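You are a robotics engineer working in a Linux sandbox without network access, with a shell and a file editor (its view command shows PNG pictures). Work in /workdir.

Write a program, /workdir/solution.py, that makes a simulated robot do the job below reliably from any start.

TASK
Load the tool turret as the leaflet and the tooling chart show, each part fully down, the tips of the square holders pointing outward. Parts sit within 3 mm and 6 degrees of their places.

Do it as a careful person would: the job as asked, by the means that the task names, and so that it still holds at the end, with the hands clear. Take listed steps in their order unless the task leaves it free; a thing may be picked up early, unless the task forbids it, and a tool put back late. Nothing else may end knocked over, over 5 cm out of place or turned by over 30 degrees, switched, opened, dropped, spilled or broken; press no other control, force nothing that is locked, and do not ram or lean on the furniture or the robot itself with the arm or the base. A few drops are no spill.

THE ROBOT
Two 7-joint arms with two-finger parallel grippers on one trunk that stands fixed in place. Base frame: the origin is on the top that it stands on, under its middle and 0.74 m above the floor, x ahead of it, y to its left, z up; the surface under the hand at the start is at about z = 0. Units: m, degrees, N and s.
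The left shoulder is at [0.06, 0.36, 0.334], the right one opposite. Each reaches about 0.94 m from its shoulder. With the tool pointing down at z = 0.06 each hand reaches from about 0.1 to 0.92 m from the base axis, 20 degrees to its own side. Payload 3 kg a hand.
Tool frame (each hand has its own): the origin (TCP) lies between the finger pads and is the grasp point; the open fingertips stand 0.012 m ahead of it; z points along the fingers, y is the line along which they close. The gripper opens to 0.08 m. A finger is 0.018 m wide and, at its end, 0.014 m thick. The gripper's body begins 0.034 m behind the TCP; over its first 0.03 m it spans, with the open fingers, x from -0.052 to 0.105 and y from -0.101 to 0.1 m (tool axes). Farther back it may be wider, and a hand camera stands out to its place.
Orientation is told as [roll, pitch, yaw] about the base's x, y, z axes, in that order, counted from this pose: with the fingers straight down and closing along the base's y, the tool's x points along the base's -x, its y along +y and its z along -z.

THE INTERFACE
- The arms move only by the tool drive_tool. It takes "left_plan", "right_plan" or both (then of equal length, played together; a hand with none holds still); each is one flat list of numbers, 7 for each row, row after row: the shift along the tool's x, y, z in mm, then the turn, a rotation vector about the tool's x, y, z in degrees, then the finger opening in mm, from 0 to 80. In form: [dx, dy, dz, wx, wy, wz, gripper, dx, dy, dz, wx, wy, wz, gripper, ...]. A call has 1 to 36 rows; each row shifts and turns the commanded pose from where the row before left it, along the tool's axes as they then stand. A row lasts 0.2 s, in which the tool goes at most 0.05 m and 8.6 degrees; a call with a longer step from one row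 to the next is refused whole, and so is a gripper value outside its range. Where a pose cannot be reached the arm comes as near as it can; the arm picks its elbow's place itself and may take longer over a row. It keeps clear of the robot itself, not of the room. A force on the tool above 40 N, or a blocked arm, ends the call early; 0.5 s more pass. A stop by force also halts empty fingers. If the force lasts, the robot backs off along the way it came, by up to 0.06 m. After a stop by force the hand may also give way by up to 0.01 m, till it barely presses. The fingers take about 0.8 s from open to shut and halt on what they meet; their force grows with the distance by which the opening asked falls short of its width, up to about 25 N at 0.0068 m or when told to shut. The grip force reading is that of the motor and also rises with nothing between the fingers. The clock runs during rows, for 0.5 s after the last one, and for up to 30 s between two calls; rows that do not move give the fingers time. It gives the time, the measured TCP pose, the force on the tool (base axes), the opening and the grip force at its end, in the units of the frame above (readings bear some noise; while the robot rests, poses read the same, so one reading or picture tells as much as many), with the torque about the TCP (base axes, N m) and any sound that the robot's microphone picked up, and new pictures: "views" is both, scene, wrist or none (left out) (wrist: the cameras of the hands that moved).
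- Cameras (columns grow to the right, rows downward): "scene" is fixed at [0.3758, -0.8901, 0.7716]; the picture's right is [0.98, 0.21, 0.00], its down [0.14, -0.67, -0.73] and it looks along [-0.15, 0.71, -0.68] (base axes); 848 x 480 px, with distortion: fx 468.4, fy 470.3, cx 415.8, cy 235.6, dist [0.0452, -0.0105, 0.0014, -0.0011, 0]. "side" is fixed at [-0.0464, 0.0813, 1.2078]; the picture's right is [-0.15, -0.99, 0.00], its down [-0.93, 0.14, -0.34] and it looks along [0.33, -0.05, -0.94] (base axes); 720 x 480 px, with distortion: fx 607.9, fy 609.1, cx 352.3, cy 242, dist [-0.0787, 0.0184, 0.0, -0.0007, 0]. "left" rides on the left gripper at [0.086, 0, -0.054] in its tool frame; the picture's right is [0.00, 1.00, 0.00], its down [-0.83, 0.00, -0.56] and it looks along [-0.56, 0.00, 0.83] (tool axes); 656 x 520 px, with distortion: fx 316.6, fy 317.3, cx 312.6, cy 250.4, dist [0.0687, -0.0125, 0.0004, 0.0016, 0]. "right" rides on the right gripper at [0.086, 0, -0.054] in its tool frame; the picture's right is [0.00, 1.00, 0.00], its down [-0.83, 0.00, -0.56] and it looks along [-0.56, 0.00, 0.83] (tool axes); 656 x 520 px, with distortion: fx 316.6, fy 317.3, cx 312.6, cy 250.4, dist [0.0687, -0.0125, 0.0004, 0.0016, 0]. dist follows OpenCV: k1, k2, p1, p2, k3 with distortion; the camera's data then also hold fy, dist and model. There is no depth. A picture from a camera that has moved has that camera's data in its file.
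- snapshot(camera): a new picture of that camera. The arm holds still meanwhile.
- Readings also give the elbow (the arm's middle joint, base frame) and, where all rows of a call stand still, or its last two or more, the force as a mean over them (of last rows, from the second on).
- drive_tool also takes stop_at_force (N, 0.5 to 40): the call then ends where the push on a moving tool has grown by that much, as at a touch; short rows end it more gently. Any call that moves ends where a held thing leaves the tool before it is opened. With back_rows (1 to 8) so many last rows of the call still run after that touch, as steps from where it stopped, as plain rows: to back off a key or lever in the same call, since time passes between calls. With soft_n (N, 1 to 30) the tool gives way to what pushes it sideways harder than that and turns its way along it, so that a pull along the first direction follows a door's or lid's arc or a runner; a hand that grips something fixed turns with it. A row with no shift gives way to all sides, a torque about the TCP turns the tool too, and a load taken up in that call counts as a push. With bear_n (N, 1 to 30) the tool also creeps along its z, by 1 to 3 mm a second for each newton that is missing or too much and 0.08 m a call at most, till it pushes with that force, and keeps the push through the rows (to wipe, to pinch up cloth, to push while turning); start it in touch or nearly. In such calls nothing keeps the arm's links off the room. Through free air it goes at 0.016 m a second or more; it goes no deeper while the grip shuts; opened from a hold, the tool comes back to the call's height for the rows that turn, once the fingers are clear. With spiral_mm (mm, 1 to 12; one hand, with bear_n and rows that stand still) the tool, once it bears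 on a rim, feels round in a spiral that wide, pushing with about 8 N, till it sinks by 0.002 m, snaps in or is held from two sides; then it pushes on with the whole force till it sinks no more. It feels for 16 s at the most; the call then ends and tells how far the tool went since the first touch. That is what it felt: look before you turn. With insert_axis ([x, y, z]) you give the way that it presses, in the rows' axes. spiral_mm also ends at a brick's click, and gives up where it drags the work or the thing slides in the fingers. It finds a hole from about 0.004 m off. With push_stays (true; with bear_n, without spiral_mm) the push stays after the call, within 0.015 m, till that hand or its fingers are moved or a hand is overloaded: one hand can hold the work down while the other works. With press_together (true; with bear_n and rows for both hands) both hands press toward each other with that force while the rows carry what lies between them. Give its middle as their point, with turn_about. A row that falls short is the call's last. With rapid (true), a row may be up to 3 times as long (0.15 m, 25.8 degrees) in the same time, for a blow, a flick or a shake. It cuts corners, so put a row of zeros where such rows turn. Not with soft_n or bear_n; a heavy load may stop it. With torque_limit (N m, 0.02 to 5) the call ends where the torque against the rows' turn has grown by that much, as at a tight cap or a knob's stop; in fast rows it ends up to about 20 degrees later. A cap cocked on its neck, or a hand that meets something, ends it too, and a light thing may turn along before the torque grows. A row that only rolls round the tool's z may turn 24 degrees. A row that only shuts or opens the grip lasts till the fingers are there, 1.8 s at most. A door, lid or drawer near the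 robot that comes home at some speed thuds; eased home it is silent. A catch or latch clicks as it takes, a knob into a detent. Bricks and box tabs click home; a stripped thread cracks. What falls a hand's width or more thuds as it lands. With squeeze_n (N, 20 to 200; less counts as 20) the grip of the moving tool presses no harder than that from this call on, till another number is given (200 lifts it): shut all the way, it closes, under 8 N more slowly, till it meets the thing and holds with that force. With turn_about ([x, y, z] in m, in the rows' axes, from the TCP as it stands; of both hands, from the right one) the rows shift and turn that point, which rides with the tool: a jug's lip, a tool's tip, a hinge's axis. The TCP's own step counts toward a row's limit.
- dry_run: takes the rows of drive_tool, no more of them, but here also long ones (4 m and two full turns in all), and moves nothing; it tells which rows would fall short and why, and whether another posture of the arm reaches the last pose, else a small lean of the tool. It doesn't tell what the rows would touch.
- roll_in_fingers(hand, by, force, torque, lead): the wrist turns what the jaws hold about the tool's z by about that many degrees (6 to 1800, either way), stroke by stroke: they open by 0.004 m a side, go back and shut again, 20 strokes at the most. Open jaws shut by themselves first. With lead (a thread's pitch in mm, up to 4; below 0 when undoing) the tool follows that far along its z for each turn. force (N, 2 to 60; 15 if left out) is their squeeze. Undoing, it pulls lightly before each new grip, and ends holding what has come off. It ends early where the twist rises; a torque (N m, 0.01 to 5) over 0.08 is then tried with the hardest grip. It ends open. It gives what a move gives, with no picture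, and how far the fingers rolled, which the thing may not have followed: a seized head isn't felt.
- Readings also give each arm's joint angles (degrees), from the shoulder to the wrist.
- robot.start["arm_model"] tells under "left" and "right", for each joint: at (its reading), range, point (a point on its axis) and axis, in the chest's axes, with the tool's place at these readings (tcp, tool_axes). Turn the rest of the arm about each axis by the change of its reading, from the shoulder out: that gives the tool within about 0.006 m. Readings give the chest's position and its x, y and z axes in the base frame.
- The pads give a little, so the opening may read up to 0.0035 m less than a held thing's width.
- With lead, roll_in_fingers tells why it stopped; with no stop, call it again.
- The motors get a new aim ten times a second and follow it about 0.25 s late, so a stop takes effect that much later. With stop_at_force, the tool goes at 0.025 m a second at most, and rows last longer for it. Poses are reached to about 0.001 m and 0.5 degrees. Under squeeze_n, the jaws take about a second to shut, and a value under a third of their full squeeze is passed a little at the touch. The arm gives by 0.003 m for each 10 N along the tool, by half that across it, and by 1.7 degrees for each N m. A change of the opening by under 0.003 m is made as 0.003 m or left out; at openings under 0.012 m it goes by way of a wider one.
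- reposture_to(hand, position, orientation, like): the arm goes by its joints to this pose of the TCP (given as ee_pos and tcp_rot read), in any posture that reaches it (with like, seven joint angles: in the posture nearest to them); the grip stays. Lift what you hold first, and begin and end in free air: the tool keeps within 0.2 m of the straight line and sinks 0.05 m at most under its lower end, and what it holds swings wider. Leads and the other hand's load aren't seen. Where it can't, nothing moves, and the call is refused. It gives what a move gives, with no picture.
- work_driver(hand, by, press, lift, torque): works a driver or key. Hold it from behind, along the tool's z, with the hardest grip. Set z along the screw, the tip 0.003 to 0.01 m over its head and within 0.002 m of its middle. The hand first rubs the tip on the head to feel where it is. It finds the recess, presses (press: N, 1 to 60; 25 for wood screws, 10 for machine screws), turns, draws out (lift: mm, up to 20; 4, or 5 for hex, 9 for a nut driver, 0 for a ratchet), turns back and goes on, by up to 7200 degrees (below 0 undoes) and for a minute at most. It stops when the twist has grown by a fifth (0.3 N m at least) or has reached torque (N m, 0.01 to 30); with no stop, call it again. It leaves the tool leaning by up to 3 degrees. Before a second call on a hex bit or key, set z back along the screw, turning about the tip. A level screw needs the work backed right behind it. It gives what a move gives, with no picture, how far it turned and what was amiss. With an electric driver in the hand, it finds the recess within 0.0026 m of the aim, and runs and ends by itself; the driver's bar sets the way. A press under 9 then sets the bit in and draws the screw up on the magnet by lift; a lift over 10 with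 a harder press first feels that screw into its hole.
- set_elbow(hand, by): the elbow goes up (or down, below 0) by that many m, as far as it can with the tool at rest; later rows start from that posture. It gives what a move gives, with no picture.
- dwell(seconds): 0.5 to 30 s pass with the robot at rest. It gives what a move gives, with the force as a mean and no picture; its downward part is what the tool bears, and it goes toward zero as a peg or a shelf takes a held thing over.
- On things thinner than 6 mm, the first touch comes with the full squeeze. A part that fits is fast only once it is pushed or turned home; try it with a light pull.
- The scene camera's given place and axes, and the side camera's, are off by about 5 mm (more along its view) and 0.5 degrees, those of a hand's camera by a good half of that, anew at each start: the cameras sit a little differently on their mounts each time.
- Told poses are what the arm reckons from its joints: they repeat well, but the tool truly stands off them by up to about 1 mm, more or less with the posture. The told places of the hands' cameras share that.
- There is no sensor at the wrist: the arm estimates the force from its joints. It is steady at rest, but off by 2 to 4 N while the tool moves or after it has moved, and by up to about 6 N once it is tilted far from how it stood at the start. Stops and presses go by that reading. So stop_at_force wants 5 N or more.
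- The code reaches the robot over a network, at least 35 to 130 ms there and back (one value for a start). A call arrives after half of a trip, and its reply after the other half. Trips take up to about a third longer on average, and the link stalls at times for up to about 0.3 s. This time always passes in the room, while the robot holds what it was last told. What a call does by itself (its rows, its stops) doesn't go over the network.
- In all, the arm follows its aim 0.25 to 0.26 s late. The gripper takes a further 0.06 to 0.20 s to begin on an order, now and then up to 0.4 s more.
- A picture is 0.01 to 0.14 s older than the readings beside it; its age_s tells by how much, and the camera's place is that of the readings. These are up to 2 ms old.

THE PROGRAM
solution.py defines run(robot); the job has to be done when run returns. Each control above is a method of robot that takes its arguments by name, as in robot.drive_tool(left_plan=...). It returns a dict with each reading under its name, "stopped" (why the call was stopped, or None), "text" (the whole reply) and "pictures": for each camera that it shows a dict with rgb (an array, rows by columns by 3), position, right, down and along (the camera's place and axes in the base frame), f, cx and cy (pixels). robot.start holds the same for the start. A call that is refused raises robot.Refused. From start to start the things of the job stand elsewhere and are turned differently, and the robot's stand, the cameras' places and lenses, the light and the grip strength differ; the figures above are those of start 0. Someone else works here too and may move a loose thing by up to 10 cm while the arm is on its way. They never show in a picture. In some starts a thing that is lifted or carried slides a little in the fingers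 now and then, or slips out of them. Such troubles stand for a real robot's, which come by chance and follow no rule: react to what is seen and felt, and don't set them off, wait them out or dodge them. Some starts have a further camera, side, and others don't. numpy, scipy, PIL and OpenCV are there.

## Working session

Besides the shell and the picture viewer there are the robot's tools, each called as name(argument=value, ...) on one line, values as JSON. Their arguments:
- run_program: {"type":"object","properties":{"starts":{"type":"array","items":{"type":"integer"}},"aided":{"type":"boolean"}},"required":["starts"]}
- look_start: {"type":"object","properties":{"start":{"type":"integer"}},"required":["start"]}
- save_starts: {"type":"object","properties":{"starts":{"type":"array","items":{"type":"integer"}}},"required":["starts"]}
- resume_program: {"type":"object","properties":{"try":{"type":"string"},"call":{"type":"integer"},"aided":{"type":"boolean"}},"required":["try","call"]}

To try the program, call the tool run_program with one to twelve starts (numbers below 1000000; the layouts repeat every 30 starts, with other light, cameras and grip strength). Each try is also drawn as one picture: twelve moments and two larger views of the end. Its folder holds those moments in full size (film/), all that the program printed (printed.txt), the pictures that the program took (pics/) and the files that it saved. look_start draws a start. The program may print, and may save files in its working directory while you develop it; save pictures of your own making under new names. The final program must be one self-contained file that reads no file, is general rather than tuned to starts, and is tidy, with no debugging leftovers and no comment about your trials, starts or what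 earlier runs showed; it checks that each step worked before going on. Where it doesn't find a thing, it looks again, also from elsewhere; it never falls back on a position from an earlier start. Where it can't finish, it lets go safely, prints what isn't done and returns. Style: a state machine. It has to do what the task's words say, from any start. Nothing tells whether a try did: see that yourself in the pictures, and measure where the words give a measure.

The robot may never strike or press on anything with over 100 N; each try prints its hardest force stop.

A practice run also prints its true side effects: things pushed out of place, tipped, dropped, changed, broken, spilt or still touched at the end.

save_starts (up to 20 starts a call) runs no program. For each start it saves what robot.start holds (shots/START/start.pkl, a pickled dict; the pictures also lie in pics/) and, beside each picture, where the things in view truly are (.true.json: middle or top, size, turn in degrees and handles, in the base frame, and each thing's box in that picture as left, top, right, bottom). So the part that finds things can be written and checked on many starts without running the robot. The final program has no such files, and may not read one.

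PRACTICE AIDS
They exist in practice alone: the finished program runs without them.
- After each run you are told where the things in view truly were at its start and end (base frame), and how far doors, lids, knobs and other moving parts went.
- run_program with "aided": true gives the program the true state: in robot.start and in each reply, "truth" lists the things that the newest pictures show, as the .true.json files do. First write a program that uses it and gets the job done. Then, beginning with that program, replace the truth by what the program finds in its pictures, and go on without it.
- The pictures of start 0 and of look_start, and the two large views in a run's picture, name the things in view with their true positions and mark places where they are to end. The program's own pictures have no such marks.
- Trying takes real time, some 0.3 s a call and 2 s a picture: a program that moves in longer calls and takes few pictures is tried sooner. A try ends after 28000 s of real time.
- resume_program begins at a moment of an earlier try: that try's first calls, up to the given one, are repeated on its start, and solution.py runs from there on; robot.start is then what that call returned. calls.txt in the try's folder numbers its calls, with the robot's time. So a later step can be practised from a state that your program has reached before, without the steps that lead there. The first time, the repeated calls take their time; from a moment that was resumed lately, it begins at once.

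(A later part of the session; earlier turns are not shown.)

```bash
cd /workdir; cat src/p5_scene.py
```

```text
# --------------------------------------------------------------------- what is on the bench

CELL = 0.005
GROUND = np.moveaxis(np.mgrid[-0.15:0.9:CELL, -1.0:1.0:CELL], 0, -1)


class Verdict(namedtuple("Verdict", "gain support match edges")):
    """The area that a thing newly explains; the shares of its area that it does, and that have its colours;
    and the share of its outline that lies on edges."""

    @property
    def certain(self):
        return self.match > 0.7 and self.edges > 0.5

    @property
    def distinct(self):
        return self.match > 0.5 and self.edges > 0.42

    @property
    def convincing(self):
        return self.support > 0.25 and self.match > 0.6 and self.edges > 0.28

    @property
    def plausible(self):
        return self.match > 0.25 and self.edges > 0.26


def share_out(finds, wanted):
    """The things that suit the wanted kinds best, one of each find: {kind: (worth, thing)}."""
    worths = np.reshape([[find.get(kind, [0])[0] for kind in wanted] for find in finds], (len(finds), len(wanted)))
    return [finds[row][wanted[column]][1] for row, column in zip(*linear_sum_assignment(worths, maximize=True))
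            if worths[row, column] > 0]


class Scene:
    """The things that are known, and the search for them in the views."""

    def __init__(self, arms):
        self.arms = arms
        self.things = [Thing(MAST)] + [Thing(FOOT, frame(arm.shoulder * (1, 1, 0))) for arm in arms]
        self.bench = None
        self.hints = []                                   # parts that may be there, each after its worth
        self.in_vain = []                                 # places where the hand went for a part and did not get it
        self.chance = np.random.default_rng(0)

    def all(self, *kinds):
        return [thing for thing in self.things if thing.kind in kinds]

    def without(self, *things):
        return [thing for thing in self.things if thing not in things]

    def scenery(self, *ignored):
        return self.without(*ignored) + ([self.bench] if self.bench else [])

    def forget(self, part):
        """Has the part searched for anew, and believed less readily at the same place."""
        self.things.remove(part)
        self.in_vain.append(part.middle)

    def missing(self):
        return PARTS + FURNITURE - Counter(thing.kind for thing in self.things)

    def balance(self, views):
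        """Takes each camera's white balance from the commonest colour on the bench before the robot."""
        places = at_height(np.mgrid[0.05:0.55:0.01, -0.45:0.45:0.01].reshape(2, -1).T, 0)
        for arm in self.arms:
            samples = []
            for view in (view for view in views if view.arm is arm):
                u, v = np.clip(view.project(places), 0, view.size - 1).astype(int).T
                samples.append(cv2.blur(view.rgb, (5, 5))[v, u][view.open[v, u]])
            samples = np.vstack(samples) + 1.0
            warmth = np.log(samples[:, 0] / samples[:, 2])
            counts, bounds = np.histogram(warmth, 100)
            commonest = bounds[ndimage.gaussian_filter1d(counts * 1.0, 1).argmax():][:2].mean()
            arm.white = np.median(samples[abs(warmth - commonest) < 0.07], 0) / BENCH_TINT
        for view in views:
            view.develop()

    def votes(self, views, colour, heights, blur):
        """For cells at these heights: how much of what is seen there has the colour, with no known cause."""
        seen, agreed = np.zeros((2, len(heights), GROUND.size // 2), np.float32)
        for view in views:
            coarse = np.moveaxis(np.mgrid[0:view.size[0] + 4:4, 0:view.size[1] + 4:4], 0, -1)
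            depth, expected = (values.reshape(coarse.shape[:2])
                               for values in view.expect(self.scenery(), coarse.reshape(-1, 2)))
            for layer, height in enumerate(heights):
                places = at_height(GROUND.reshape(-1, 2), height)
                pixels = view.project(places)
                shown = np.flatnonzero(view.flags_at(pixels))
                flags, cells = view.flags_at(pixels[shown]), tuple((pixels[shown] / 4 + 0.5).astype(int).T)
                clear = depth[cells] > view.depth(places[shown])
                news = (flags & expected[cells] == 0) | (self.bench is None)
                seen[layer, shown] += clear & (news | (expected[cells] != flag("any")))
                agreed[layer, shown] += clear & news & (flags & flag(colour) > 0)
        seen, agreed = ndimage.gaussian_filter(np.reshape([seen, agreed], (2, -1, *GROUND.shape[:2])),
                                               blur / CELL, axes=(2, 3))
        return agreed / (seen + 0.5)

    def find_bench(self, views):
        top = ndimage.binary_opening(self.votes(views, "bench", [0], CELL)[0] > 0.35, iterations=4)
        labels = ndimage.label(top)[0]
        if not labels.any():
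            raise Trouble("the bench is not to be seen")
        (x0, y0), (x1, y1) = np.percentile(GROUND[labels == np.bincount(labels[top]).argmax()], (0, 100), 0)
        self.bench = Thing(Kind("bench", [box(x0 + 0.015, x1 - 0.015, y0 + 0.015, y1 - 0.015, -0.001, 0, "bench")]))
        self.things.append(Thing(Kind("back wall", [box(x1, x1 + 0.1, y0, y1, 0, 0.9)])))

    def level(self, place, *kinds):
        """The height of the bench, or of the turret, a stand or a thing of these kinds on it, under the place."""
        above = frame((*place[:2], 0.2), DOWN)
        depths = [paint(thing.kind.solids, inverse(thing.pose) @ above, np.float32(Z[:, None]))[0][0]
                  for thing in self.all(TURRET, HOLDER_STAND, TOOL_STAND, *kinds)]
        return max([0] + [0.2 - float(depth) for depth in depths])

    def socketed(self, pose):
        """Whether a part at that pose has its foot down in the turret, a stand or a part on them."""
        return pose[2, 2] > 0.99 and self.level(pose[:3, 3]) > 0

    def leads(self, kind, views):
        """The likeliest places for the key solid of a thing of that kind."""
        heights = [0.012, 0.028, 0.044, 0.06, 0.078] if kind in PARTS else [min(kind.length, DECK) - 0.002]
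        blur = np.clip(kind.key.radius * 0.4, CELL * 0.6, 0.035)
        for heights, count in [(heights, 12)] + [([0.1], 4)] * (kind in RODS):
            votes = (self.votes(views, kind.key.colour.split()[0], heights, blur)
                     * (self.bench.kind.key.sideways(GROUND) < 0))
            best = votes.max(0)
            peaks = (best == ndimage.maximum_filter(best, int(3 * blur / CELL) + 3)) & (best > 0.18)
            places = np.c_[GROUND[peaks], np.array(heights)[votes.argmax(0)[peaks]]]
            yield from places[np.argsort(-best[peaks])[:count]]

    def evidence(self, kind, views, place, spread, ignored=(), fineness=1):
        grain = np.sqrt(kind.size * min(kind.key.radius, kind.size)) / 9 / fineness
        return Evidence(views, place, kind.size + spread, grain, self.scenery(*ignored), 5 if kind.size < 0.045 else 8)

    def match(self, thing, views):
        """The share of the thing's area in the views that has its colours; 1 if none shows it."""
        evidence = self.evidence(thing.kind, views, thing.middle, 0.003, [thing])
        return evidence.weigh(thing.kind.solids, thing.pose[None])[2][0] if evidence.views else 1

    def guesses(self, kind, views, place):
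        """Things of that kind near the place, one for each way to rest that the colours speak for."""
        spread = max(0.012, kind.size * 0.4)
        evidence = self.evidence(kind, views, place, spread + norm(kind.key.middle - kind.middle))
        bearers = PARTS if place[2] > 0.08 else ()
        level = self.level(place, *bearers) if kind in PARTS else 0
        poses = []
        for axes in kind.rests:
            upright = abs(axes[2, 2]) > 0.99
            yaws = np.arange(1 if upright and kind.symmetric else 12) * np.pi / 6
            if kind in BOARDS:
                yaws = np.linspace(-0.5, 0.5, 12)
            ways = ON_THE_LEVEL * (1, 1, 1, 1, 1, 0.035 / kind.size)
            pose = evidence.climb(kind, kind.resting(place[:2], turn(2, yaws) @ axes, level),
                                  ways[:2] if len(yaws) == 1 else ways, spread / 1.5, self.chance)
            if upright and kind in PARTS:
                pose = shifted(pose, (self.level(pose[:3, 3], *bearers) - level) * Z)
            poses.append(pose)
        gains, supports, _ = evidence.weigh(kind.solids, np.array(poses))
        things = [Thing(kind, pose) for pose, gain, support in zip(poses, gains, supports)
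                  if gain > 0.5 * gains.max() and support > 0.2]
        for thing in things:
            if thing.axis[2] > 0.99:
                self.choose_spin(thing, views, {TURRET: 8, SQUARE: 4}.get(kind, 1))
        return things

    def choose_spin(self, thing, views, count):
        """Picks the best of so many turns of the thing about its own axis."""
        if count > 1:
            poses = thing.pose @ spun(np.arange(count) * 2 * np.pi / count)
            evidence = self.evidence(thing.kind, views, thing.middle, 0.02, [thing], 3)
            thing.pose = poses[evidence.weigh(thing.kind.shapes(thing.pose), poses)[0].argmax()]

    def find_tip(self, holder, views):
        """Turns a square holder by quarters if its tip plainly points another way; tells whether it did."""
        others = self.without(holder) + [Thing(BLOCK, holder.pose)]
        poses = holder.pose @ spun(np.arange(4) * np.pi / 2)
        scores = [sum((Edges(view, Thing(TIP, pose), others, 0.0015).met(pose) - 0.3).sum() for view in views)
                  for pose in poses]
        best = np.argmax(np.add(scores, (5, 0, 0, 0)))
        holder.pose = poses[best]
        return best > 0

    def find_flutes(self, tool, views):
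        """Turns a drill or reamer end for end if its flutes plainly show at the foot; tells whether it did."""
        others, top = self.without(tool), tool.kind.length
        inverted = np.nansum([view.roughness(tool, 0.004, 0.03, others)
                              - view.roughness(tool, top - 0.03, top - 0.004, others) for view in views]) > 0.04
        if inverted:
            tool.pose = tool.pose @ tool.kind.end_for_end
        return inverted

    def judge(self, thing, views, ways=ON_THE_LEVEL):
        """Fits the thing to its edges in the views, and tells how well they bear it out."""
        views = self.evidence(thing.kind, views, thing.middle, 0.01, [thing]).views
        if not views:
            return Verdict(0, 0, 0, 0)
        edges = fit(thing, views, self.things, ways, 0.04 if thing.kind in BOARDS else 0.003 + 0.05 * thing.kind.size)
        orient = {SQUARE: self.find_tip, DRILL: self.find_flutes, REAMER: self.find_flutes}.get(thing.kind)
        if orient and edges > 0.22 and orient(thing, views):
            edges = fit(thing, views, self.things, ways, 0.002)
        evidence = self.evidence(thing.kind, views, thing.middle, 0.003, [thing], 1.5)
        return Verdict(*np.ravel(evidence.weigh(thing.kind.shapes(thing.pose), thing.pose[None])), edges)

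    def overlaps(self, thing):
        core = apply(thing.pose, thing.kind.key.middle[None])
        points = apply(thing.pose, thing.kind.surface) if thing.kind in PARTS else core
        return any(other.distance(core)[0] < 0 or (other.distance(points) < -0.004).mean() > 0.15
                   for other in self.without(thing))

    def search_furniture(self, views):
        for kinds in ([TURRET], BOARDS, [HOLDER_STAND], [TOOL_STAND]):
            self.search_at_rest(kinds, views)

    def search_parts(self, views, lenient=False):
        self.search_sockets(views, RODS, TOOL_STAND)
        for kinds in ([ROUND, SQUARE], [STOP], [STOPPER], [SLEEVE], [DRILL], [BORING_BAR, REAMER]):
            holders = [] if {ROUND, STOPPER} & {*kinds} else [ROUND, SLEEVE]
            self.search_sockets(views, kinds, TURRET, HOLDER_STAND, TOOL_STAND, *holders)
            self.search_at_rest(kinds, views, lenient)

    def believes(self, thing, verdict, views, lenient):
        """Whether a find is taken as real. A part has to be plainly shown, unless it was looked for just there."""
        if not verdict.convincing or self.overlaps(thing):
            return False
        failures = sum(norm(thing.middle - place) < 0.01 for place in self.in_vain)
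        enough = verdict.edges > 0.34 and failures < 3 if lenient else verdict.distinct and not failures
        return thing.kind in FURNITURE or (enough and any(view.shows(thing, self.things) for view in views))

    def best_hint(self, visited):
        """The likeliest place of a missing part, away from the places visited; or None."""
        hints = [(worth, thing.middle) for worth, thing in self.hints if self.missing()[thing.kind]
                 and all(norm(thing.middle - place) > 0.06 for place in visited) and not self.overlaps(thing)]
        return max(hints, key=lambda hint: hint[0], default=(0, None))[1]

    def search_at_rest(self, kinds, views, lenient=False):
        """Follows the leads for missing things that look alike, and shares them out among the kinds."""
        wanted = [kind for kind in kinds for _ in range(self.missing()[kind])]
        kinds, known, finds = list(dict.fromkeys(wanted)), list(self.things), []
        for place in itertools.chain(*(self.leads(kind, views) for kind in kinds)):
            if len(finds) > len(wanted) + 1 or min(thing.distance(place[None])[0] for thing in self.things) < 0.003:
                continue
            near = self.evidence(kinds[0], views, place, 0.02).views
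            find = {}
            for thing in itertools.chain(*(self.guesses(kind, near, place) for kind in kinds)):
                verdict = self.settle(thing, near) if lenient else self.judge(thing, near)
                trace("lead", thing, verdict)
                worth = verdict.gain * verdict.edges ** 2 * (1.1 if thing.axis[2] > 0.99 else 1)
                if worth > 0 and self.bench.kind.key.sideways(thing.middle) < 0:
                    self.hints.append((verdict.support * verdict.edges ** 2, thing))
                if worth > find.get(thing.kind, [0])[0] and self.believes(thing, verdict, near, lenient):
                    find[thing.kind] = worth, thing
            if find:
                finds.append(find)
                self.things.append(max(find.values(), key=lambda option: option[0])[1])
        self.things[:] = known
        for thing in share_out(finds, wanted):
            self.things.append(thing)
            self.settle(thing, views)

    def settle(self, thing, views):
        """Fits a thing at rest to its edges; a part is let lean, rise or sink where that fits clearly better."""
        level, rest = self.judge(thing, views), Thing(thing.kind, thing.pose)
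        evidence = self.evidence(thing.kind, views, thing.middle, 0.006, [thing], 1.5)
        if thing.kind not in PARTS or len(evidence.views) < 2:
            return level
        thing.pose = evidence.climb(thing.kind, rest.pose[None], ANY_WAY * (1, 1, 1, 2, 2, 1), 0.002, self.chance)
        leaning = self.judge(thing, views, ANY_WAY)
        trace("settle", thing, level, leaning)
        change = max(angle_between(thing.axis, rest.axis) / rad(5), abs(thing.middle - rest.middle)[2] / 0.003)
        lowest = apply(thing.pose, thing.kind.vertices)[:, 2].min()
        if change > 1 and leaning.edges > level.edges + 0.04 and lowest > -0.004:
            return leaning
        thing.pose = rest.pose
        return level

    def reconsider(self, part, verdict, views):
        """Lets a part that is borne out only poorly rest in another way at its place, if that fits clearly better."""
        self.things.remove(part)
        best, place = verdict.edges + 0.12, apply(part.pose, part.kind.key.middle[None])[0]
        for guess in [Thing(part.kind, part.pose)] + self.guesses(part.kind, views, place):
            other = self.settle(guess, views)
            trace("reconsider", guess, other, verdict)
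            if other.edges > best and other.match > verdict.match - 0.05 and not sits(guess, part.pose):
                part.pose, best = guess.pose, other.edges
        self.things.append(part)

    def is_free(self, host, socket):
        mouth = apply(host.pose, np.array([(socket.x, socket.y, socket.top - 0.003)]))
        return all(thing.distance(mouth)[0] > 0 for thing in self.without(host))

    def carries(self, host):
        """Whether a part sits in one of the host's sockets."""
        return not all(self.is_free(host, socket) for socket in host.kind.sockets)

    def free_seats(self, kind, *hosts):
        """The poses of a part of that kind in the free sockets of things of the hosts' kinds."""
        return [host.seat(socket, kind) for host in self.all(*hosts)
                if host.kind in FURNITURE or self.socketed(host.pose)
                for socket in host.kind.sockets if fits(kind, socket) and self.is_free(host, socket)]

    def search_sockets(self, views, kinds, *hosts):
        """Looks for missing parts of these kinds in the sockets of the hosts."""
        wanted = [kind for kind in kinds for _ in range(self.missing()[kind])]
        finds = defaultdict(dict)
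        for kind in dict.fromkeys(wanted):
            for seat in self.free_seats(kind, *hosts):
                thing = Thing(kind, seat)
                if self.match(thing, views) < 0.45:
                    continue
                self.choose_spin(thing, views, 1 if kind.symmetric else 24)
                verdict = self.judge(thing, views, 0.3 * ON_THE_LEVEL)
                trace("socket", thing, verdict)
                if verdict.convincing or verdict.distinct:
                    thing.pose = frame(seat[:3, 3], thing.pose[:3, :3])
                    finds[tuple(seat[:2, 3].round(2))][kind] = verdict.match * verdict.edges, thing
        self.things += share_out(list(finds.values()), wanted)

    def calibrate(self, views):
        """Finds how each hand camera sits on its mount, from what the views show of turret and stands."""
        marks = self.all(TURRET, HOLDER_STAND, TOOL_STAND)
        scale = np.r_[[0.004] * 3, [0.008] * 3]
        for reach in (0.006, 0.005, 0.003, 0.002, 0.001):
            pairs = [(view, thing) for view in views for thing in marks
                     if view.depth(thing.middle) > 0.05 and view.flags_at(view.project(thing.middle))]
            edges = [Edges(view, thing, self.things, reach) for view, thing in pairs]
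            mounts = [arm.mount for arm in self.arms]

            def posed(parameters):
                for arm, mount, change in zip(self.arms, mounts, parameters[:12].reshape(2, 6)):
                    arm.mount = mount @ twist(change * scale)
                return {thing: moved(thing.pose, thing.kind.middle, 0.004 * change @ ON_THE_LEVEL)
                        for thing, change in zip(marks, parameters[12:].reshape(-1, 3))}

            def poses(parameters):
                new = posed(parameters)
                return [new[thing] for _, thing in pairs]

            for thing, pose in posed(adjust(edges, poses, 12 + 3 * len(marks))).items():
                thing.pose = pose

    def prop_boards(self, views):
        for board in self.all(*BOARDS):
            self.judge(board, views)
            self.things.append(Thing(prop(board.kind), board.pose))

    def placed(self):
        """The parts that sit in their places, by job."""
        placed = {}
        for turret, job in itertools.product(self.all(TURRET), JOBS):
            seat = loaded(turret, placed)[job].pose
            placed.update((job, part) for part in self.all(job[0]) if sits(part, seat))
        return placed

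    def confirm(self, thing, views):
        """The verdict on the thing, or None if it is gone; corrects its pose, or only its spin if it is seated."""
        before, middle, seated = thing.pose, thing.middle, thing in self.placed().values()
        verdict = self.judge(thing, views)
        trace("confirm", thing, verdict, before)
        sights = middle - np.array([view.pose[:3, 3] for view in views])
        aside = (norm(np.cross(sights, thing.middle - middle)) / norm(sights)).max()
        there = verdict.plausible and not (seated and aside > 0.0035)
        if seated or not there:
            thing.pose = before @ spun(there * rotvec((inverse(before) @ thing.pose)[:3, :3])[2])
        return verdict if there else None

    def gone(self, view):
        """The loose things that are plainly not where the view should show them."""
        return [thing for thing in self.all(*PARTS, HOLDER_STAND, TOOL_STAND)
                if view.depth(thing.middle) < 0.35 and view.shows(thing, self.things)
                and self.match(thing, [view]) < 0.3 and not self.confirm(thing, [view])]

    def review(self, views, lenient=False):
        """Forgets the loose things that the views show to be gone, and searches for all that is missing."""
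        for kind in [*PARTS][::-1] + [HOLDER_STAND, TOOL_STAND]:
            for thing in self.all(kind):
                showing = [view for view in views if view.shows(thing, self.things)]
                if showing and not self.carries(thing):
                    before, verdict = thing.pose, self.confirm(thing, showing)
                    if not verdict:
                        self.things.remove(thing)
                    elif len(showing) == 1:
                        thing.pose = before
                    elif kind in PARTS and not verdict.certain:
                        self.reconsider(thing, verdict, showing)
        self.search_furniture(views)
        self.search_parts(views, lenient)

    def upside_down(self, thing, view):
        """Whether the thing is a stopper whose flange lies toward the end that was taken for its foot."""
        if thing.kind is not STOPPER:
            return False
        pin, flange = Thing(PIN, thing.pose), Thing(FLANGE, thing.pose)
        ways = ANY_WAY[:3] if abs(thing.axis[2]) > 0.99 else ANY_WAY
        for reach in (0.002, 0.0015, 0.001, 0.0007, 0.0007):
            def poses(parameters):
                changes = 0.004 * parameters[1:] @ ways
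                return (moved(pin.pose, PIN.middle, changes),
                        moved(flange.pose, PIN.middle, changes) @ frame(0.004 * parameters[0] * Z))
            edges = [Edges(view, piece, self.without(thing) + [pin, flange], reach) for piece in (pin, flange)]
            pin.pose, flange.pose = poses(adjust(edges, poses, len(ways) + 1))
        offset = (inverse(pin.pose) @ flange.pose)[2, 3]
        trace("flange", thing, offset)
        return -0.0015 < offset < -0.0002

    def register(self, view, load):
        """Corrects the place of a view by the turret in it; tells by how much its told place was off."""
        turret = self.all(TURRET)[0]
        seen = Thing(TURRET, turret.pose)
        edges = fit(seen, [view], self.without(turret) + [load], ANY_WAY[:3], 0.003)
        error = seen.middle - turret.middle
        trace("register", error, edges)
        if edges < 0.2 or norm(error) > 0.004:
            return np.zeros(3)
        view.told, view.tool = shifted(view.told, -error), shifted(view.tool, -error)
        return error

    def measure(self, load, view):
        """Finds how the load lies in the fingers, between which it can slide and swing; tells how surely."""
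        kind, (x, y, z) = load.kind, view.tool[:3, :3].T
        held, pads = Thing(kind, view.tool @ load.pose), view.tool @ frame(PAD * Z)
        upward = np.cross(y, held.middle - view.pose[:3, 3])
        verdict = self.judge(held, [view], np.array([np.r_[y, 0 * y], np.r_[upward / norm(upward), 0 * y]]))
        trace("measure", held, verdict, view.tool @ load.pose)
        if verdict.edges < 0.6:
            ways = np.array([np.r_[x, 0 * x], np.r_[z, 0 * z], np.r_[0 * y, 30 * y]])
            evidence = self.evidence(kind, [view], held.middle, kind.size)
            swings = pads @ frame(axes=turn(1, rad(np.arange(-100, 101, 10)))) @ inverse(pads) @ held.pose
            axis, widest = held.axis, np.pi if verdict.edges < 0.45 else rad(20)
            poses = np.array([evidence.climb(kind, starts, 0.5 * ways, 0.008, self.chance)
                              for starts in np.split(swings, 7)])
            gains = evidence.weigh(kind.solids, poses)[0]
            best, match = verdict.edges * (1 + 0.6 * verdict.edges), verdict.match - 0.05
            for swung in (Thing(kind, pose) for pose in poses[gains > 0.75 * gains.max()]):
                other = self.judge(swung, [view], ways)
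                trace("swung", swung, other)
                merit = other.edges - 15 * max(swung.distance(pads[None, :3, 3])[0] - 0.004, 0)
                if merit > best and other.match > match and angle_between(swung.axis, axis) < widest:
                    held, verdict, best = swung, other, merit
            trace("measure", held, verdict, view.tool @ load.pose)
        if verdict.plausible:
            load.pose = inverse(view.tool) @ held.pose
        return verdict
```

```bash
cd /workdir; cat src/p6_motion.py src/p8_looking.py
```

```text
# ------------------------------------------------------------------------------------ motion

HOME = rad([-12, -33, -2, 146, -1, 67, -13])
PARK = rad([-65, -30, 0, 135, 0, 75, -13])
UNFOLDED = rad([-15, 0, 110])                             # joints 2 to 4 where the wrist has room to turn over
JOINT_WEIGHTS = np.array([1, 1, 0.8, 0.8, 0.4, 0.4, 0.25])
TRAVEL_GAP, LINK_GAP = 0.018, 0.012


class Trouble(Exception):
    """A step did not go as planned."""


class NoWay(Trouble):
    """An arm cannot get to a posture; nothing was touched."""


class Rig:
    """The robot, and the moves that keep it clear of the scene."""

    def __init__(self, robot):
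        self.robot = robot
        self.arms = [Arm(name, robot.start) for name in ("left", "right")]
        self.scene = Scene(self.arms)

    def other(self, arm):
        return self.arms[arm is self.arms[0]]

    def command(self, control, **arguments):
        """Runs a control and tells why it was stopped, if it was."""
        reply = getattr(self.robot, control)(**arguments)
        for arm in self.arms:
            arm.read(reply)
        return reply["stopped"]

    def drive(self, arm, goal, step=0.03, **options):
        """Takes the tool straight to the goal, and tells why it was stopped, if it was."""
        offset = inverse(arm.pose) @ goal
        count = int(max(norm(offset[:3, 3]) / step, norm(rotvec(offset[:3, :3])) / rad(6))) + 1
        way = np.concatenate([arm.pose[None], between(arm.pose, goal, count)])
        steps = inverse(way[:-1]) @ way[1:]
        rows = np.c_[steps[:, :3, 3] * 1000, np.degrees(rotvec(steps[:, :3, :3])), np.full(count, arm.asked * 1000)]
        for first in range(0, count, 36):
            stopped = self.command("drive_tool", **{f"{arm.name}_plan": rows[first:first + 36].ravel().tolist()},
                                   **options)
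            if stopped:
                return stopped
        return None

    def feel(self, arm, goal, step, force):
        """A straight move that ends at a touch. The force reading drifts, so a stop has to repeat."""
        for attempt in range(4):
            before = arm.pose
            stopped = self.drive(arm, goal, step, stop_at_force=force)
            if not stopped or norm(arm.pose[:3, 3] - goal[:3, 3]) < 0.004 or "left the tool" in stopped:
                break
            if attempt and norm(arm.pose[:3, 3] - before[:3, 3]) < 0.002:
                break
        return stopped

    def glide(self, arm, goal, step=0.03, force=None):
        """A straight move that has to arrive."""
        stopped = self.feel(arm, goal, step, force) if force else self.drive(arm, goal, step)
        if norm(arm.pose[:3, 3] - goal[:3, 3]) > 0.003:
            if stopped:
                raise Trouble(f"the {arm.name} hand was stopped on its way")
            arm.barred.append(arm.joints)
            raise NoWay(f"the {arm.name} hand does not reach")

    def rise(self, arm, height):
        """Lifts the tool by that much, or as far as the arm follows freely."""
        poses = between(arm.pose, shifted(arm.pose, height * Z), 8)
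        way = arm.follow(arm.joints, poses)
        room = self.link_room(arm, way, self.scene.things, self.other(arm).joints)
        free = np.cumprod((arm.slack(way).min(1) > rad(1)) & (room > min(room[0], 0) - 0.004)).sum()
        if free and height > 0.002:
            self.drive(arm, poses[free - 1], 0.015)

    def set_fingers(self, arm, opening):
        arm.asked = min(opening, WIDEST)
        self.command("drive_tool", **{f"{arm.name}_plan": [0.0] * 6 + [arm.asked * 1000]})

    def link_room(self, arm, joints, things, other_joints):
        """By how much the links in each posture are farther from everything than they must be."""
        balls, others = arm.balls(joints), self.other(arm).balls(other_joints)
        apart = (norm(balls[:, 6:, None] - others) - BALL_RADII[6:, None] - BALL_RADII).min((1, 2))
        clear = clearance(things, balls[:, MOVING_LINKS], BALL_RADII[MOVING_LINKS], 0.08)
        return np.min([clear - LINK_GAP, apart - 0.02, arm.own_gap(balls) + 0.002], 0)

    def room(self, arm, joints):
        """The same for the whole arm, with its fingers and its load, when it travels."""
        things = self.scene.things
        points = [BODY_POINTS, finger_points(round(arm.opening, 3))]
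        if arm.load:
            points.append(apply(arm.load.pose, arm.load.kind.surface))
        clear = clearance(things, apply(arm.tool(joints), np.vstack(points)[::2]), enough=TRAVEL_GAP + 0.01)
        return np.minimum(clear - TRAVEL_GAP, self.link_room(arm, joints, things, self.other(arm).joints))

    def route(self, arm, goal, shunned):
        """Postures that lead to the goal on free straight joint moves: a lazily checked road map."""
        nodes = np.array([arm.joints, goal])
        least = np.minimum(self.room(arm, nodes) - 0.006, 0)
        verdicts = {}

        def free(i, j):
            if (i, j) not in verdicts:
                share = np.linspace(0, 1, int(norm((nodes[i] - nodes[j]) * JOINT_WEIGHTS) / 0.035) + 3)
                limit = sum(least[k] * np.clip(1 - abs(share - at) * len(share) / 6, 0, 1)
                            for k, at in ((i, 0), (j, 1)) if k < 2)
                way = nodes[i] + share[:, None] * (nodes[j] - nodes[i])
                verdicts[i, j] = (not any(norm(way - joints).min() < 0.1 for joints in shunned)
                                  and all((self.room(arm, way[k::3]) >= (limit + 0 * share)[k::3]).all()
                                          for k in range(3)))
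            return verdicts[i, j]

        raised = [arm.follow(joints, between(pose, shifted(pose, 0.18 * Z), 6))[[0, 1, 3, 5]]
                  for joints, pose in zip(nodes, arm.tool(nodes))]
        unfolded = [np.r_[share * joints[0], UNFOLDED, joints[4:]] for share in (0, 0.6, 1) for joints in nodes]
        fresh = np.vstack(raised + unfolded + [HOME, PARK])
        for spread in (0.2, 0.3, 0.4, 0.5, 0.6, 0.7):
            fresh = fresh[(arm.slack(fresh).min(1) > rad(3)) & (abs(fresh[:, 1]) > rad(3))
                          & (self.room(arm, fresh) > 0)]
            nodes = np.vstack([nodes, fresh])
            costs = norm((nodes[:, None] - nodes) * JOINT_WEIGHTS) + 0.3
            for _ in range(60):
                for (i, j), verdict in verdicts.items():
                    costs[i, j] = costs[j, i] = costs[i, j] * verdict
                before = dijkstra(costs, indices=1, return_predecessors=True)[1]
                path = [0]
                while before[path[-1]] >= 0:
                    path.append(before[path[-1]])
                if path[-1] != 1:
                    break
                if all(free(*sorted(pair)) for pair in zip(path, path[1:])):
                    return nodes[path[1:]]
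            mix = self.scene.chance.dirichlet([0.3] * 5, 24) @ np.array([nodes[0], goal, HOME, *unfolded[:2]])
            fresh = mix + self.scene.chance.normal(0, spread, mix.shape)
        arm.barred.append(goal)
        raise NoWay(f"no free way for the {arm.name} arm")

    def legs(self, arm, start, end):
        """Splits a joint move into legs on which the tool goes nearly straight.

        The robot tilts a load the shortest way, whatever the joints would do; so that way has to be theirs, too.
        """
        tools = arm.tool(np.linspace(start, end, 9))
        straight = np.linspace(tools[0], tools[-1], 9)
        bulge = norm((tools - straight)[:, :3, 3]).max()
        sag = straight[:, 2, 3].min() - tools[:, 2, 3].min()
        sway = angle_between(tools[4, 2, :3], straight[4, 2, :3]) if arm.load else 0
        if bulge < 0.09 and sag < 0.025 and sway < rad(2.5) and abs(end - start).max() < rad(110):
            return [end]
        return self.legs(arm, start, (start + end) / 2) + self.legs(arm, (start + end) / 2, end)

    def travel(self, arm, goal):
        """Takes the arm to a posture through free air."""
        shunned = []
        for _ in range(7):
            path = [arm.joints, *self.route(arm, goal, shunned)]
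            for joints in [leg for pair in zip(path, path[1:]) for leg in self.legs(arm, *pair)]:
                if not self.hop(arm, joints):
                    shunned.append((arm.joints + joints) / 2)
                    break
                if abs(arm.joints - joints).max() > rad(12):
                    break
            errors = norm(arm.balls(arm.joints) - arm.balls(goal))
            if errors[MOVING_LINKS].max() < 0.06 and errors[-len(HAND_BALLS):].max() < 0.01:
                return
        arm.barred.append(goal)
        raise NoWay(f"the {arm.name} arm does not get to its posture")

    def hop(self, arm, joints):
        """One leg of a travel, by the joints or else straight; tells whether the robot took it."""
        pose = arm.tool(joints)
        angles = Rotation.from_matrix(pose[:3, :3] @ DOWN).as_euler("xyz", True)
        try:
            stopped = self.command("reposture_to", hand=arm.name, position=pose[:3, 3].tolist(),
                                   orientation=angles.tolist(), like=np.degrees(joints).tolist())
        except self.robot.Refused:
            way = arm.follow(arm.joints, between(arm.pose, pose, 24))
            if arm.slack(way).min() < rad(1) or self.room(arm, way).min() < -0.006:
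                return False
            stopped = self.drive(arm, pose)
        if stopped:
            raise Trouble(f"the {arm.name} arm was stopped ({stopped})")
        return True

    def park(self, arm):
        if abs(arm.joints - PARK).max() > rad(20):
            self.travel(arm, PARK)


# ----------------------------------------------------------------------------------- looking

# The survey's camera places (x, y toward the arm's own side, z), with yaw and dip in degrees.
SURVEY = np.array([(0.2, -0.03, 0.42, -20, 80), (0.22, 0.2, 0.42, -40, 88), (0.33, 0.08, 0.46, 0, 90),
                   (0.44, 0.15, 0.5, 90, 88), (0.44, 0.58, 0.5, 90, 88), (0.34, 0.4, 0.46, 0, 90),
                   (0.18, 0.6, 0.44, 35, 88), (0.3, 0.72, 0.44, 0, 88)])
UNSEEN = Thing(Kind("all that may stand on the bench",
                    [box(0.17, 0.8, -1, 1, 0, 0.27), box(-0.1, 0.2, -1, 1, 0, 0.13), box(0.76, 0.9, -1, 1, 0, 0.9)]))


class Eyes:
    """Takes the hand cameras to where they see what is asked."""

    def __init__(self, planner):
        self.planner, self.rig, self.scene = planner, planner.rig, planner.scene

    def snap(self, arm, reach=np.inf):
        view = View(arm, self.rig.other(arm), self.rig.robot.snapshot(camera=arm.name)["pictures"][arm.name], reach)
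        if arm.white is not None:
            view.develop()
        trace("snap", view, self.scene, reach)
        return view

    def tour(self, arm, shots):
        """A view for each shot that the arm can get to; a shot is a list of tool poses, the best first."""
        self.rig.park(self.rig.other(arm))
        views = []
        for tools in shots:
            stance = self.planner.viewpoint(arm, tools)
            with contextlib.suppress(NoWay):
                if stance:
                    self.rig.travel(arm, stance.hover)
                    views.append(self.snap(arm))
        return views

    def everywhere(self, scatter=0.0):
        """Views of the whole bench, from the survey's places or scattered about them."""
        views = []
        for arm in self.rig.arms:
            places = SURVEY + scatter * self.scene.chance.normal(0, (0.05, 0.05, 0.03, 30, 8), SURVEY.shape)
            views += self.tour(arm, [looking(np.array([x, y * arm.side, z]), 0, rad(yaw * arm.side), rad(dip))
                                     for x, y, z, yaw, dip in places])
        return views

    def around(self, place, distance, arm=None):
        """Views of a place from three sides, by the given arm or the nearer one."""
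        arm = arm or min(self.rig.arms, key=lambda arm: norm(arm.shoulder - place))
        heading = np.arctan2(*(place - arm.shoulder)[1::-1]) + self.scene.chance.normal(0, 0.15)
        return self.tour(arm, [[looking(place, distance * far, heading + rad(side + swing), rad(dip))
                                for far in (1, 1.3) for dip in (58, 72) for swing in (0, 20, -20)]
                               for side in (-80, 0, 80)])
```

```bash
cd /workdir; cat src/p7_planning.py
```

```text
# ---------------------------------------------------------------------------------- planning

Grip = namedtuple("Grip", "cost pose width")              # pose: the tool in the part's frame
Stance = namedtuple("Stance", "cost tool hover")          # hover: the joints with the tool risen
Plan = namedtuple("Plan", "cost arm part width pick goal job", defaults=[None])      # a nudge: width 0, goal a shift
EASY, HARD, NUDGE = 5.5, 11, 15                           # costs: taken at once; worth avoiding; that of a nudge
RISE, STRIDE = 0.075, 0.025
PLAY = 0.003                                              # the least gap between an open finger and its part
SPINS = spun(np.arange(24) * np.pi / 12)


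@functools.cache
def grips(kind):
    """The ways to hold a part of that kind: both pads meet it well, and nothing else of the hand does."""
    shape, found = Thing(kind), []
    for hold in kind.holds:
        offsets = sorted({sign * offset for offset in hold.offsets for sign in (1, -1)})
        pads = np.array([[(x, y, z) for x in (-0.006, 0, 0.006) for z in (-0.003, 0.003, 0.009)]
                         for y in (-hold.width / 2, hold.width / 2)])
        tilts = rad(np.arange(-180, 180, 15))
        for height, offset, way, tilt in itertools.product(hold.heights, offsets, hold.ways, tilts):
            past_axis = 0.009 * (abs(np.sin(tilt)) + abs(np.cos(tilt))) - abs(offset)
            if kind.symmetric and way is ENDWISE:
                if offset < 0 or abs(tilt - np.pi / 2) > 0.01:
                    continue
            elif offset * np.sin(tilt) < -1e-6 or (kind.symmetric and past_axis < 0.0035):
                continue
            for flip in range(1 if kind.symmetric else 2):
                pose = (frame(height * Z, way) @ frame(offset * X, turn(1, tilt) @ DOWN @ turn(2, flip * np.pi))
                        @ frame(-PAD * Z))
                if (shape.distance(apply(pose, pads)).min(1).max() < 0.0021
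                        and shape.distance(apply(pose, BODY_POINTS)).min() > 0.004
                        and shape.distance(apply(pose, finger_points(hold.width + 0.002))).min() > 0.0009):
                    sight = (pose @ CAMERA)[:3, 3] - pose[:3, 3]
                    hidden = kind.length * (abs(sight[2]) > 0.85 * norm(sight))
                    cost = 0.25 * hold.heights.index(height) + 80 * abs(offset) + 2 * (way is ENDWISE) + 15 * hidden
                    found.append(Grip(cost, pose, hold.width))
    return found


def cheapest(options):
    return min(filter(None, options), key=lambda option: option.cost, default=None)


def lean_cost(tools):
    return 1.5 * np.arccos(np.clip(-tools[..., 2, 2], -1, 1)) ** 2


def holding(kind, poses, grip):
    """The tool poses with which the grip holds a part at any of these poses."""
    return (np.reshape(poses, (-1, 1, 4, 4)) @ (SPINS if kind.symmetric else SPINS[:1]) @ grip).reshape(-1, 4, 4)


def ranked(kind, *ends):
    """The grips worth trying for a part that has to be held at these poses, each after its least cost."""
    bounds = [(grip.cost + sum(lean_cost(holding(kind, poses, grip.pose)).min() for poses in ends), grip)
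              for grip in grips(kind)]
    return sorted((pair for pair in bounds if pair[0] < 7), key=lambda pair: pair[0])


def hand_costs(tools, width, things, leeway=0.0):
    """The cost of coming down to each tool pose with the fingers just open; inf where there is no room."""
    costs, tight = np.where(tools[:, 2, 2] < 0.05, lean_cost(tools), np.inf), np.zeros(len(tools), bool)
    for height, weight in ((0, 1), (0.02, 0), (RISE, 0.3)):
        for points, wanted, scale in ((finger_points(width + 2 * PLAY), 0.0012, 0.002), (BODY_POINTS, 0.006, 0.006)):
            free = np.isfinite(costs)
            gaps = clearance(things, apply(shifted(tools[free], height * Z), points),
                             enough=wanted + 4 * scale) + leeway
            costs[free] += np.where(gaps > wanted / 4,
                                    2 * weight * np.exp(np.minimum((wanted - gaps) / scale, 1)), np.inf)
            tight[free] |= gaps < wanted
    return costs + 7 * tight


def opening_for(tool, width, things):
    """The opening that shares the room fairly between the part and its neighbours."""
    for play in (0.008, 0.006, 0.0045):
        points = apply(shifted(tool, 0.004 * Z), finger_points(width + 2 * play))
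        if clearance(things, points[None] + (0, 0, 0))[0] > 0.7 * play:
            return width + 2 * play
    return width + 2 * PLAY


def ways_to_let_go(kind):
    """The ways to rest, from upright on, and a slant from which a part that stood on its head tips onto its side."""
    return sorted(kind.rests + [turn(1, rad(30)) @ kind.rests[1]], key=lambda axes: -axes[2, 2])


def pushers(part, way):
    """Tool poses with the fingers together, low behind a part that is to be pushed that way; and their costs."""
    pitches, yaws = np.reshape(np.meshgrid(rad([0, 20, -20, 42, -42]), np.arange(12) * np.pi / 6), (2, -1))
    tools = frame(axes=tool_axes(pitches, yaws + np.arctan2(way[1], way[0])))
    tools = shifted(tools, -0.006 * tools[:, :3, 2])
    heights = apply(part.pose, part.kind.vertices)[:, 2]
    tips = heights.min() + np.clip(np.ptp(heights) / 2 - 0.005, 0.003, 0.012)
    tools[:, 2, 3] += tips - apply(tools, finger_points(2 * PLAY))[..., 2].min(1)
    starts, costs = [], []
    for aside in np.array([0, 0.25, -0.25, 0.6, -0.6]) * part.kind.size:
        line = part.middle + aside * np.cross(Z, way) - np.arange(0.09, 0, -0.002)[:, None] * way
        gaps = part.distance(line)
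        for gap in (0.014, 0.021) if gaps.min() < 0.006 else ():
            starts.append(line[np.argmax(gaps < gap)] * (1, 1, 0))
            costs.append(0.5 * np.sin(2 * yaws) ** 2 + 4 * abs(aside) / part.kind.size)
    return shifted(tools, np.array(starts)[:, None]).reshape(-1, 4, 4), np.ravel(costs)


class Planner:
    """Chooses arms, grips and postures for looking and for carrying."""

    def __init__(self, rig):
        self.rig, self.scene = rig, rig.scene
        self.assessed = set()                             # parts known to stay within easy reach
        self.known_picks = defaultdict(dict)              # by part and grip, while the scene stays as it is
        self.failed = []                                  # tool poses at which a grip went wrong
        self.shifts = Counter()                           # how often each part was set aside

    def stance(self, arm, tools, costs, near, things, rise=RISE):
        """The cheapest free posture for one of the tool poses from which the tool can rise; or None."""
        free = np.flatnonzero(np.isfinite(costs))
        postures = [arm.postures(tool, 110 if len(free) < 8 else 50) for tool in tools[free]]
        which = np.repeat(free, [len(joints) for joints in postures])
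        joints = np.vstack(postures + [np.zeros((0, 7))])

        def strain(joints):
            return (np.exp(-abs(arm.slack(joints)) / 0.12).sum(-1) + 0.12 * norm((joints - HOME) * JOINT_WEIGHTS)
                    + 0.07 * joints[..., 2] ** 2 + 0.05 * joints[..., 4] ** 2
                    + 0.1 * norm((joints - near) * JOINT_WEIGHTS))

        order = np.argsort(costs[which] + 2 * strain(joints))
        for first in range(0, min(len(order), 600), 100):
            batch = order[first:first + 100]
            room = self.rig.link_room(arm, joints[batch], things, PARK)
            batch, room = batch[room > 0], room[room > 0]
            if not len(batch):
                continue
            way = arm.follow(joints[batch], [shifted(tools[which[batch]], z * Z) for z in np.linspace(0, rise, 4)])
            room = np.minimum(room, self.rig.link_room(arm, way[:, -1], things, PARK))
            swing = norm(np.diff(way, axis=1)).max(1)
            good = (room > 0) & (arm.slack(way).min((1, 2)) > rad(3)) & (swing < 0.22)
            for barred in arm.barred:
                good &= norm(way[:, -1] - barred) > 0.8
            totals = (costs[which[batch]] + strain(way[:, 0]) + strain(way[:, -1]) + np.exp(-abs(room) / 0.012)
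                      + 10 * np.maximum(swing - 0.1, 0))
            if good.any():
                best = np.where(good, totals, np.inf).argmin()
                return Stance(totals[best], tools[which[batch[best]]], way[best, -1])
        return None

    def viewpoint(self, arm, tools):
        """A stance for the first of the tool poses, or one that costs clearly less; or None."""
        tools = np.reshape(tools, (-1, 4, 4))
        free = clearance(self.scene.things, apply(tools, HAND_BALLS), HAND_RADII) > 0.015
        costs = np.where(free, 0.02 * np.arange(len(tools)), np.inf)
        return self.stance(arm, tools, costs, arm.joints, self.scene.things, 0)

    def picks(self, part, grip, things):
        """The stances, by arm, in which the part can be taken with the grip."""
        tools = holding(part.kind, part.pose, grip.pose)
        costs = hand_costs(tools, grip.width, things)
        for tool in self.failed:
            costs += 4 * (norm(apply(tools, HAND_BALLS) - apply(tool, HAND_BALLS)).max(1) < 0.02)
        stances = {arm: self.stance(arm, tools, costs, arm.joints, things) for arm in self.rig.arms}
        return {arm: stance for arm, stance in stances.items() if stance}

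    def effort(self, part, things):
        """The cost of picking the part up among these things, unless it is plainly easy."""
        least = np.inf
        for bound, grip in ranked(part.kind, part.pose):
            if bound > least - 0.8 or least < 2:
                break
            least = min([least] + [grip.cost + stance.cost for stance in self.picks(part, grip, things).values()])
        return least

    def handy(self, part, things):
        """Whether a part that lies among these things is easy to stand up."""
        return any(stance.cost < 4.5 for _, grip in ranked(part.kind, part.pose, np.eye(4))[:4]
                   for stance in self.picks(part, grip, things).values())

    def carry(self, part, goals):
        """The cheapest plan to take the part to the first of the goals that is easy to get to; or None.

        Each goal is one or more poses that are equally good.
        """
        things, picks, best = self.scene.without(part), self.known_picks[part], None
        for goal in goals:
            for bound, grip in ranked(part.kind, part.pose, goal):
                if best and bound > best.cost - 1.2:
                    break
                if id(grip) not in picks:
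                    picks[id(grip)] = self.picks(part, grip, things)
                starts = {arm: start for arm, start in picks[id(grip)].items()
                          if not best or grip.cost + start.cost < best.cost - 1}
                if not starts:
                    continue
                tools = holding(part.kind, goal, grip.pose)
                costs = hand_costs(tools, grip.width, things)
                for arm, start in starts.items():
                    end = self.stance(arm, tools, costs, start.hover, things)
                    if end and (not best or grip.cost + start.cost + end.cost < best.cost):
                        best = Plan(grip.cost + start.cost + end.cost, arm, part, grip.width, start, goal)
            if best and best.cost - best.pick.cost < EASY:
                break
        return best

    def set_down(self, arm, goal):
        """The stance in which the arm's load is at the goal; or None."""
        tools = holding(arm.load.kind, goal, inverse(arm.load.pose))
        costs = hand_costs(tools, round(arm.opening, 3), self.scene.things, 0.0015)
        return self.stance(arm, tools, costs, arm.joints, self.scene.things)

    def openness(self, part, places):
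        """The room for the part at these places, and their merit, which also counts the arms' reach."""
        room = np.min([thing.distance(places) for thing in self.scene.without(part)]
                      + [-self.scene.bench.kind.key.sideways(places) - 0.05], 0)
        reach = np.min([abs(norm(places[:, :2] - arm.shoulder[:2]) - 0.42) for arm in self.rig.arms], 0)
        chance = self.scene.chance.normal(0, 0.004, len(places))
        return room, np.minimum(room, 0.14) - 0.3 * np.maximum(reach - 0.08, 0) + chance

    def rests(self, part, ways):
        """Goals where a part can be set aside in the open, for each of the ways in which it may be turned."""
        kind, things = part.kind, self.scene.without(part)
        places = at_height(np.mgrid[0.16:0.56:0.02, -0.8:0.8:0.02].reshape(2, -1).T, 0.02)
        room, merit = self.openness(part, places)
        away = norm(places[:, :2] - part.middle[:2])
        merit = np.where((room < kind.size + 0.01) | (away < 0.05), -np.inf, merit - 0.04 * away)
        spots = []
        while len(spots) < 5 and np.isfinite(merit.max()):
            spots.append(places[merit.argmax(), :2])
            merit[norm(places[:, :2] - spots[-1]) < 0.12] = -np.inf
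        for axes in ways:
            standing = abs(axes[2, 2]) > 0.99
            yaws = np.arange(1 if standing and kind.symmetric else 8) * np.pi / 4
            goals = [kind.resting(spot, turn(2, yaws) @ axes) for spot in spots]
            if not standing:
                yield from filter(len, (poses[[self.handy(Thing(kind, pose), things) for pose in poses]]
                                        for poses in goals))
            if not standing or kind.length < 10 * kind.shank.radius:
                yield from goals
            if axes[2, 2] > 0.99:
                yield from (seat @ spun(yaws) for seat in self.scene.free_seats(kind, HOLDER_STAND, TOOL_STAND))

    def in_the_way(self, seat, loose):
        """The loose parts that keep a part from coming down onto its seat."""
        points = np.vstack([apply(shifted(seat.pose, z * Z), seat.kind.surface) for z in (0, 0.03, 0.06)])
        return [part for part in loose if part.distance(points).min() < 0.002]

    def rescue(self, part, seats, fixed):
        """A plan to set the part aside, if what goes into the turret before it would hem it in; or None."""
        last = max(index for index, (kind, _) in enumerate(JOBS) if kind is part.kind)
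        future = list(seats.values())[:max(last, len(STEPS[0]))]
        near = min(norm(other.middle - part.middle) for other in future) < 0.2
        later = self.effort(part, fixed + future) if near else 0
        if later < 4 or self.effort(part, fixed) >= later - 1.5:
            self.assessed.add(part)
        elif self.effort(part, self.scene.without(part)) < later - 1:
            return self.aside(part)
        return None

    def aside(self, part):
        """A plan to set the part aside, as upright as it fairly can be; or None."""
        plans, ways = [], [axes for axes in ways_to_let_go(part.kind) if axes[2, 2] > part.axis[2] - 0.1]
        if self.shifts[part] < 4 and not self.scene.carries(part):
            for _, goals in itertools.groupby(self.rests(part, ways), lambda goal: round(goal[0, 2, 2], 1)):
                plans += filter(None, [self.carry(part, goals)])
                if plans and plans[-1].cost < HARD + self.shifts[part]:
                    return plans[-1]
        return cheapest(plans)

    def outlook(self, part, way):
        """What it would cost to get at the part after a push, and whether there is room for it."""
        things, pose = self.scene.without(part), shifted(part.pose, way)
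        room, merit = self.openness(part, part.middle[None] + way)
        if room[0] < 0.005 or clearance(things, apply(pose, part.kind.surface)[None])[0] < -0.008:
            return np.inf
        handy = defaultdict(list)
        for grip in (grip for grip in grips(part.kind) if grip.cost < 0.9):
            handy[grip.width] += [tool for tool in holding(part.kind, pose, grip.pose) if tool[2, 2] < -0.95]
        ease = min([12] + [hand_costs(np.array(tools), width, things).min() for width, tools in handy.items() if tools])
        returns = sum(norm(part.middle + way - place) < 0.02 for place in self.scene.in_vain)
        return ease - 60 * merit[0] + 12 * norm(way) + 3 * returns

    def nudge(self, part):
        """A plan to push a part that is hard to grip toward the open; or None."""
        things, options = self.scene.without(part), []
        for way in at_height(circle(1, 16, self.scene.chance.random()), 0):
            outlooks = itertools.takewhile(np.isfinite,
                                           (self.outlook(part, steps * STRIDE * way) for steps in range(1, 7)))
            options += [(outlook, tuple(way), steps) for steps, outlook in enumerate(outlooks, 1)]

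        @functools.cache
        def hands(way, steps):
            tools, costs = hands(way, steps - 1) if steps else pushers(part, np.array(way))
            here = hand_costs(shifted(tools, steps * STRIDE * np.array(way)), 0, things + [part] * (not steps))
            costs = np.maximum(costs, here + (0 if steps else costs))
            return tools[np.isfinite(costs)], costs[np.isfinite(costs)]

        for _, way, steps in sorted(options):
            plans, push = [], steps * STRIDE * np.array(way)
            for arm in self.rig.arms:
                if start := self.stance(arm, *hands(way, steps), arm.joints, things):
                    path = arm.follow(start.hover, [start.tool, *between(start.tool, shifted(start.tool, push), 6)])
                    if arm.slack(path).min() > rad(2) and self.rig.link_room(arm, path, things, PARK).min() > 0:
                        plans.append(Plan(NUDGE + 0.1 * start.cost, arm, part, 0, start, push))
            if plans:
                return cheapest(plans)
        return None

    def next_carry(self, jobs, placed):
        """A plan that does one of the jobs, or else makes way for one; or None."""
        self.known_picks.clear()
        seats = loaded(self.scene.all(TURRET)[0], placed)
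        loose = [part for part in self.scene.all(*PARTS) if part not in placed.values()]
        loose.sort(key=lambda part: -round(part.axis[2], 1))
        for part in loose:
            if part not in self.assessed and (plan := self.rescue(part, seats, self.scene.without(*loose))):
                return plan
        plans, obstacles = [], []
        wanted = [part for part in loose if any(part.kind is kind for kind, _ in jobs)]
        for job, part in itertools.product(jobs, wanted):
            if part.kind is job[0]:
                blocking = self.in_the_way(seats[job], [other for other in loose if other is not part])
                obstacles += blocking
                if not blocking and not self.scene.carries(part) and (plan := self.carry(part, [seats[job].pose])):
                    plans.append(plan._replace(job=job))
                    if plan.cost < EASY:
                        return plans[-1]
        near = [other for part in wanted + [seats[job] for job in jobs] for other in loose
                if norm(other.middle - part.middle) < 0.12]
        for part in dict.fromkeys(obstacles + wanted + near):
            if any(plan.cost < HARD for plan in plans):
                break
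            if not (plans and self.shifts[part] and part.axis[2] > 0.99):
                plans += filter(None, [self.aside(part)])
        for part in obstacles + wanted:
            if not any(plan.cost < NUDGE + 2 for plan in plans) and not self.scene.carries(part):
                plans += filter(None, [self.nudge(part)])
        return cheapest(plans)
```

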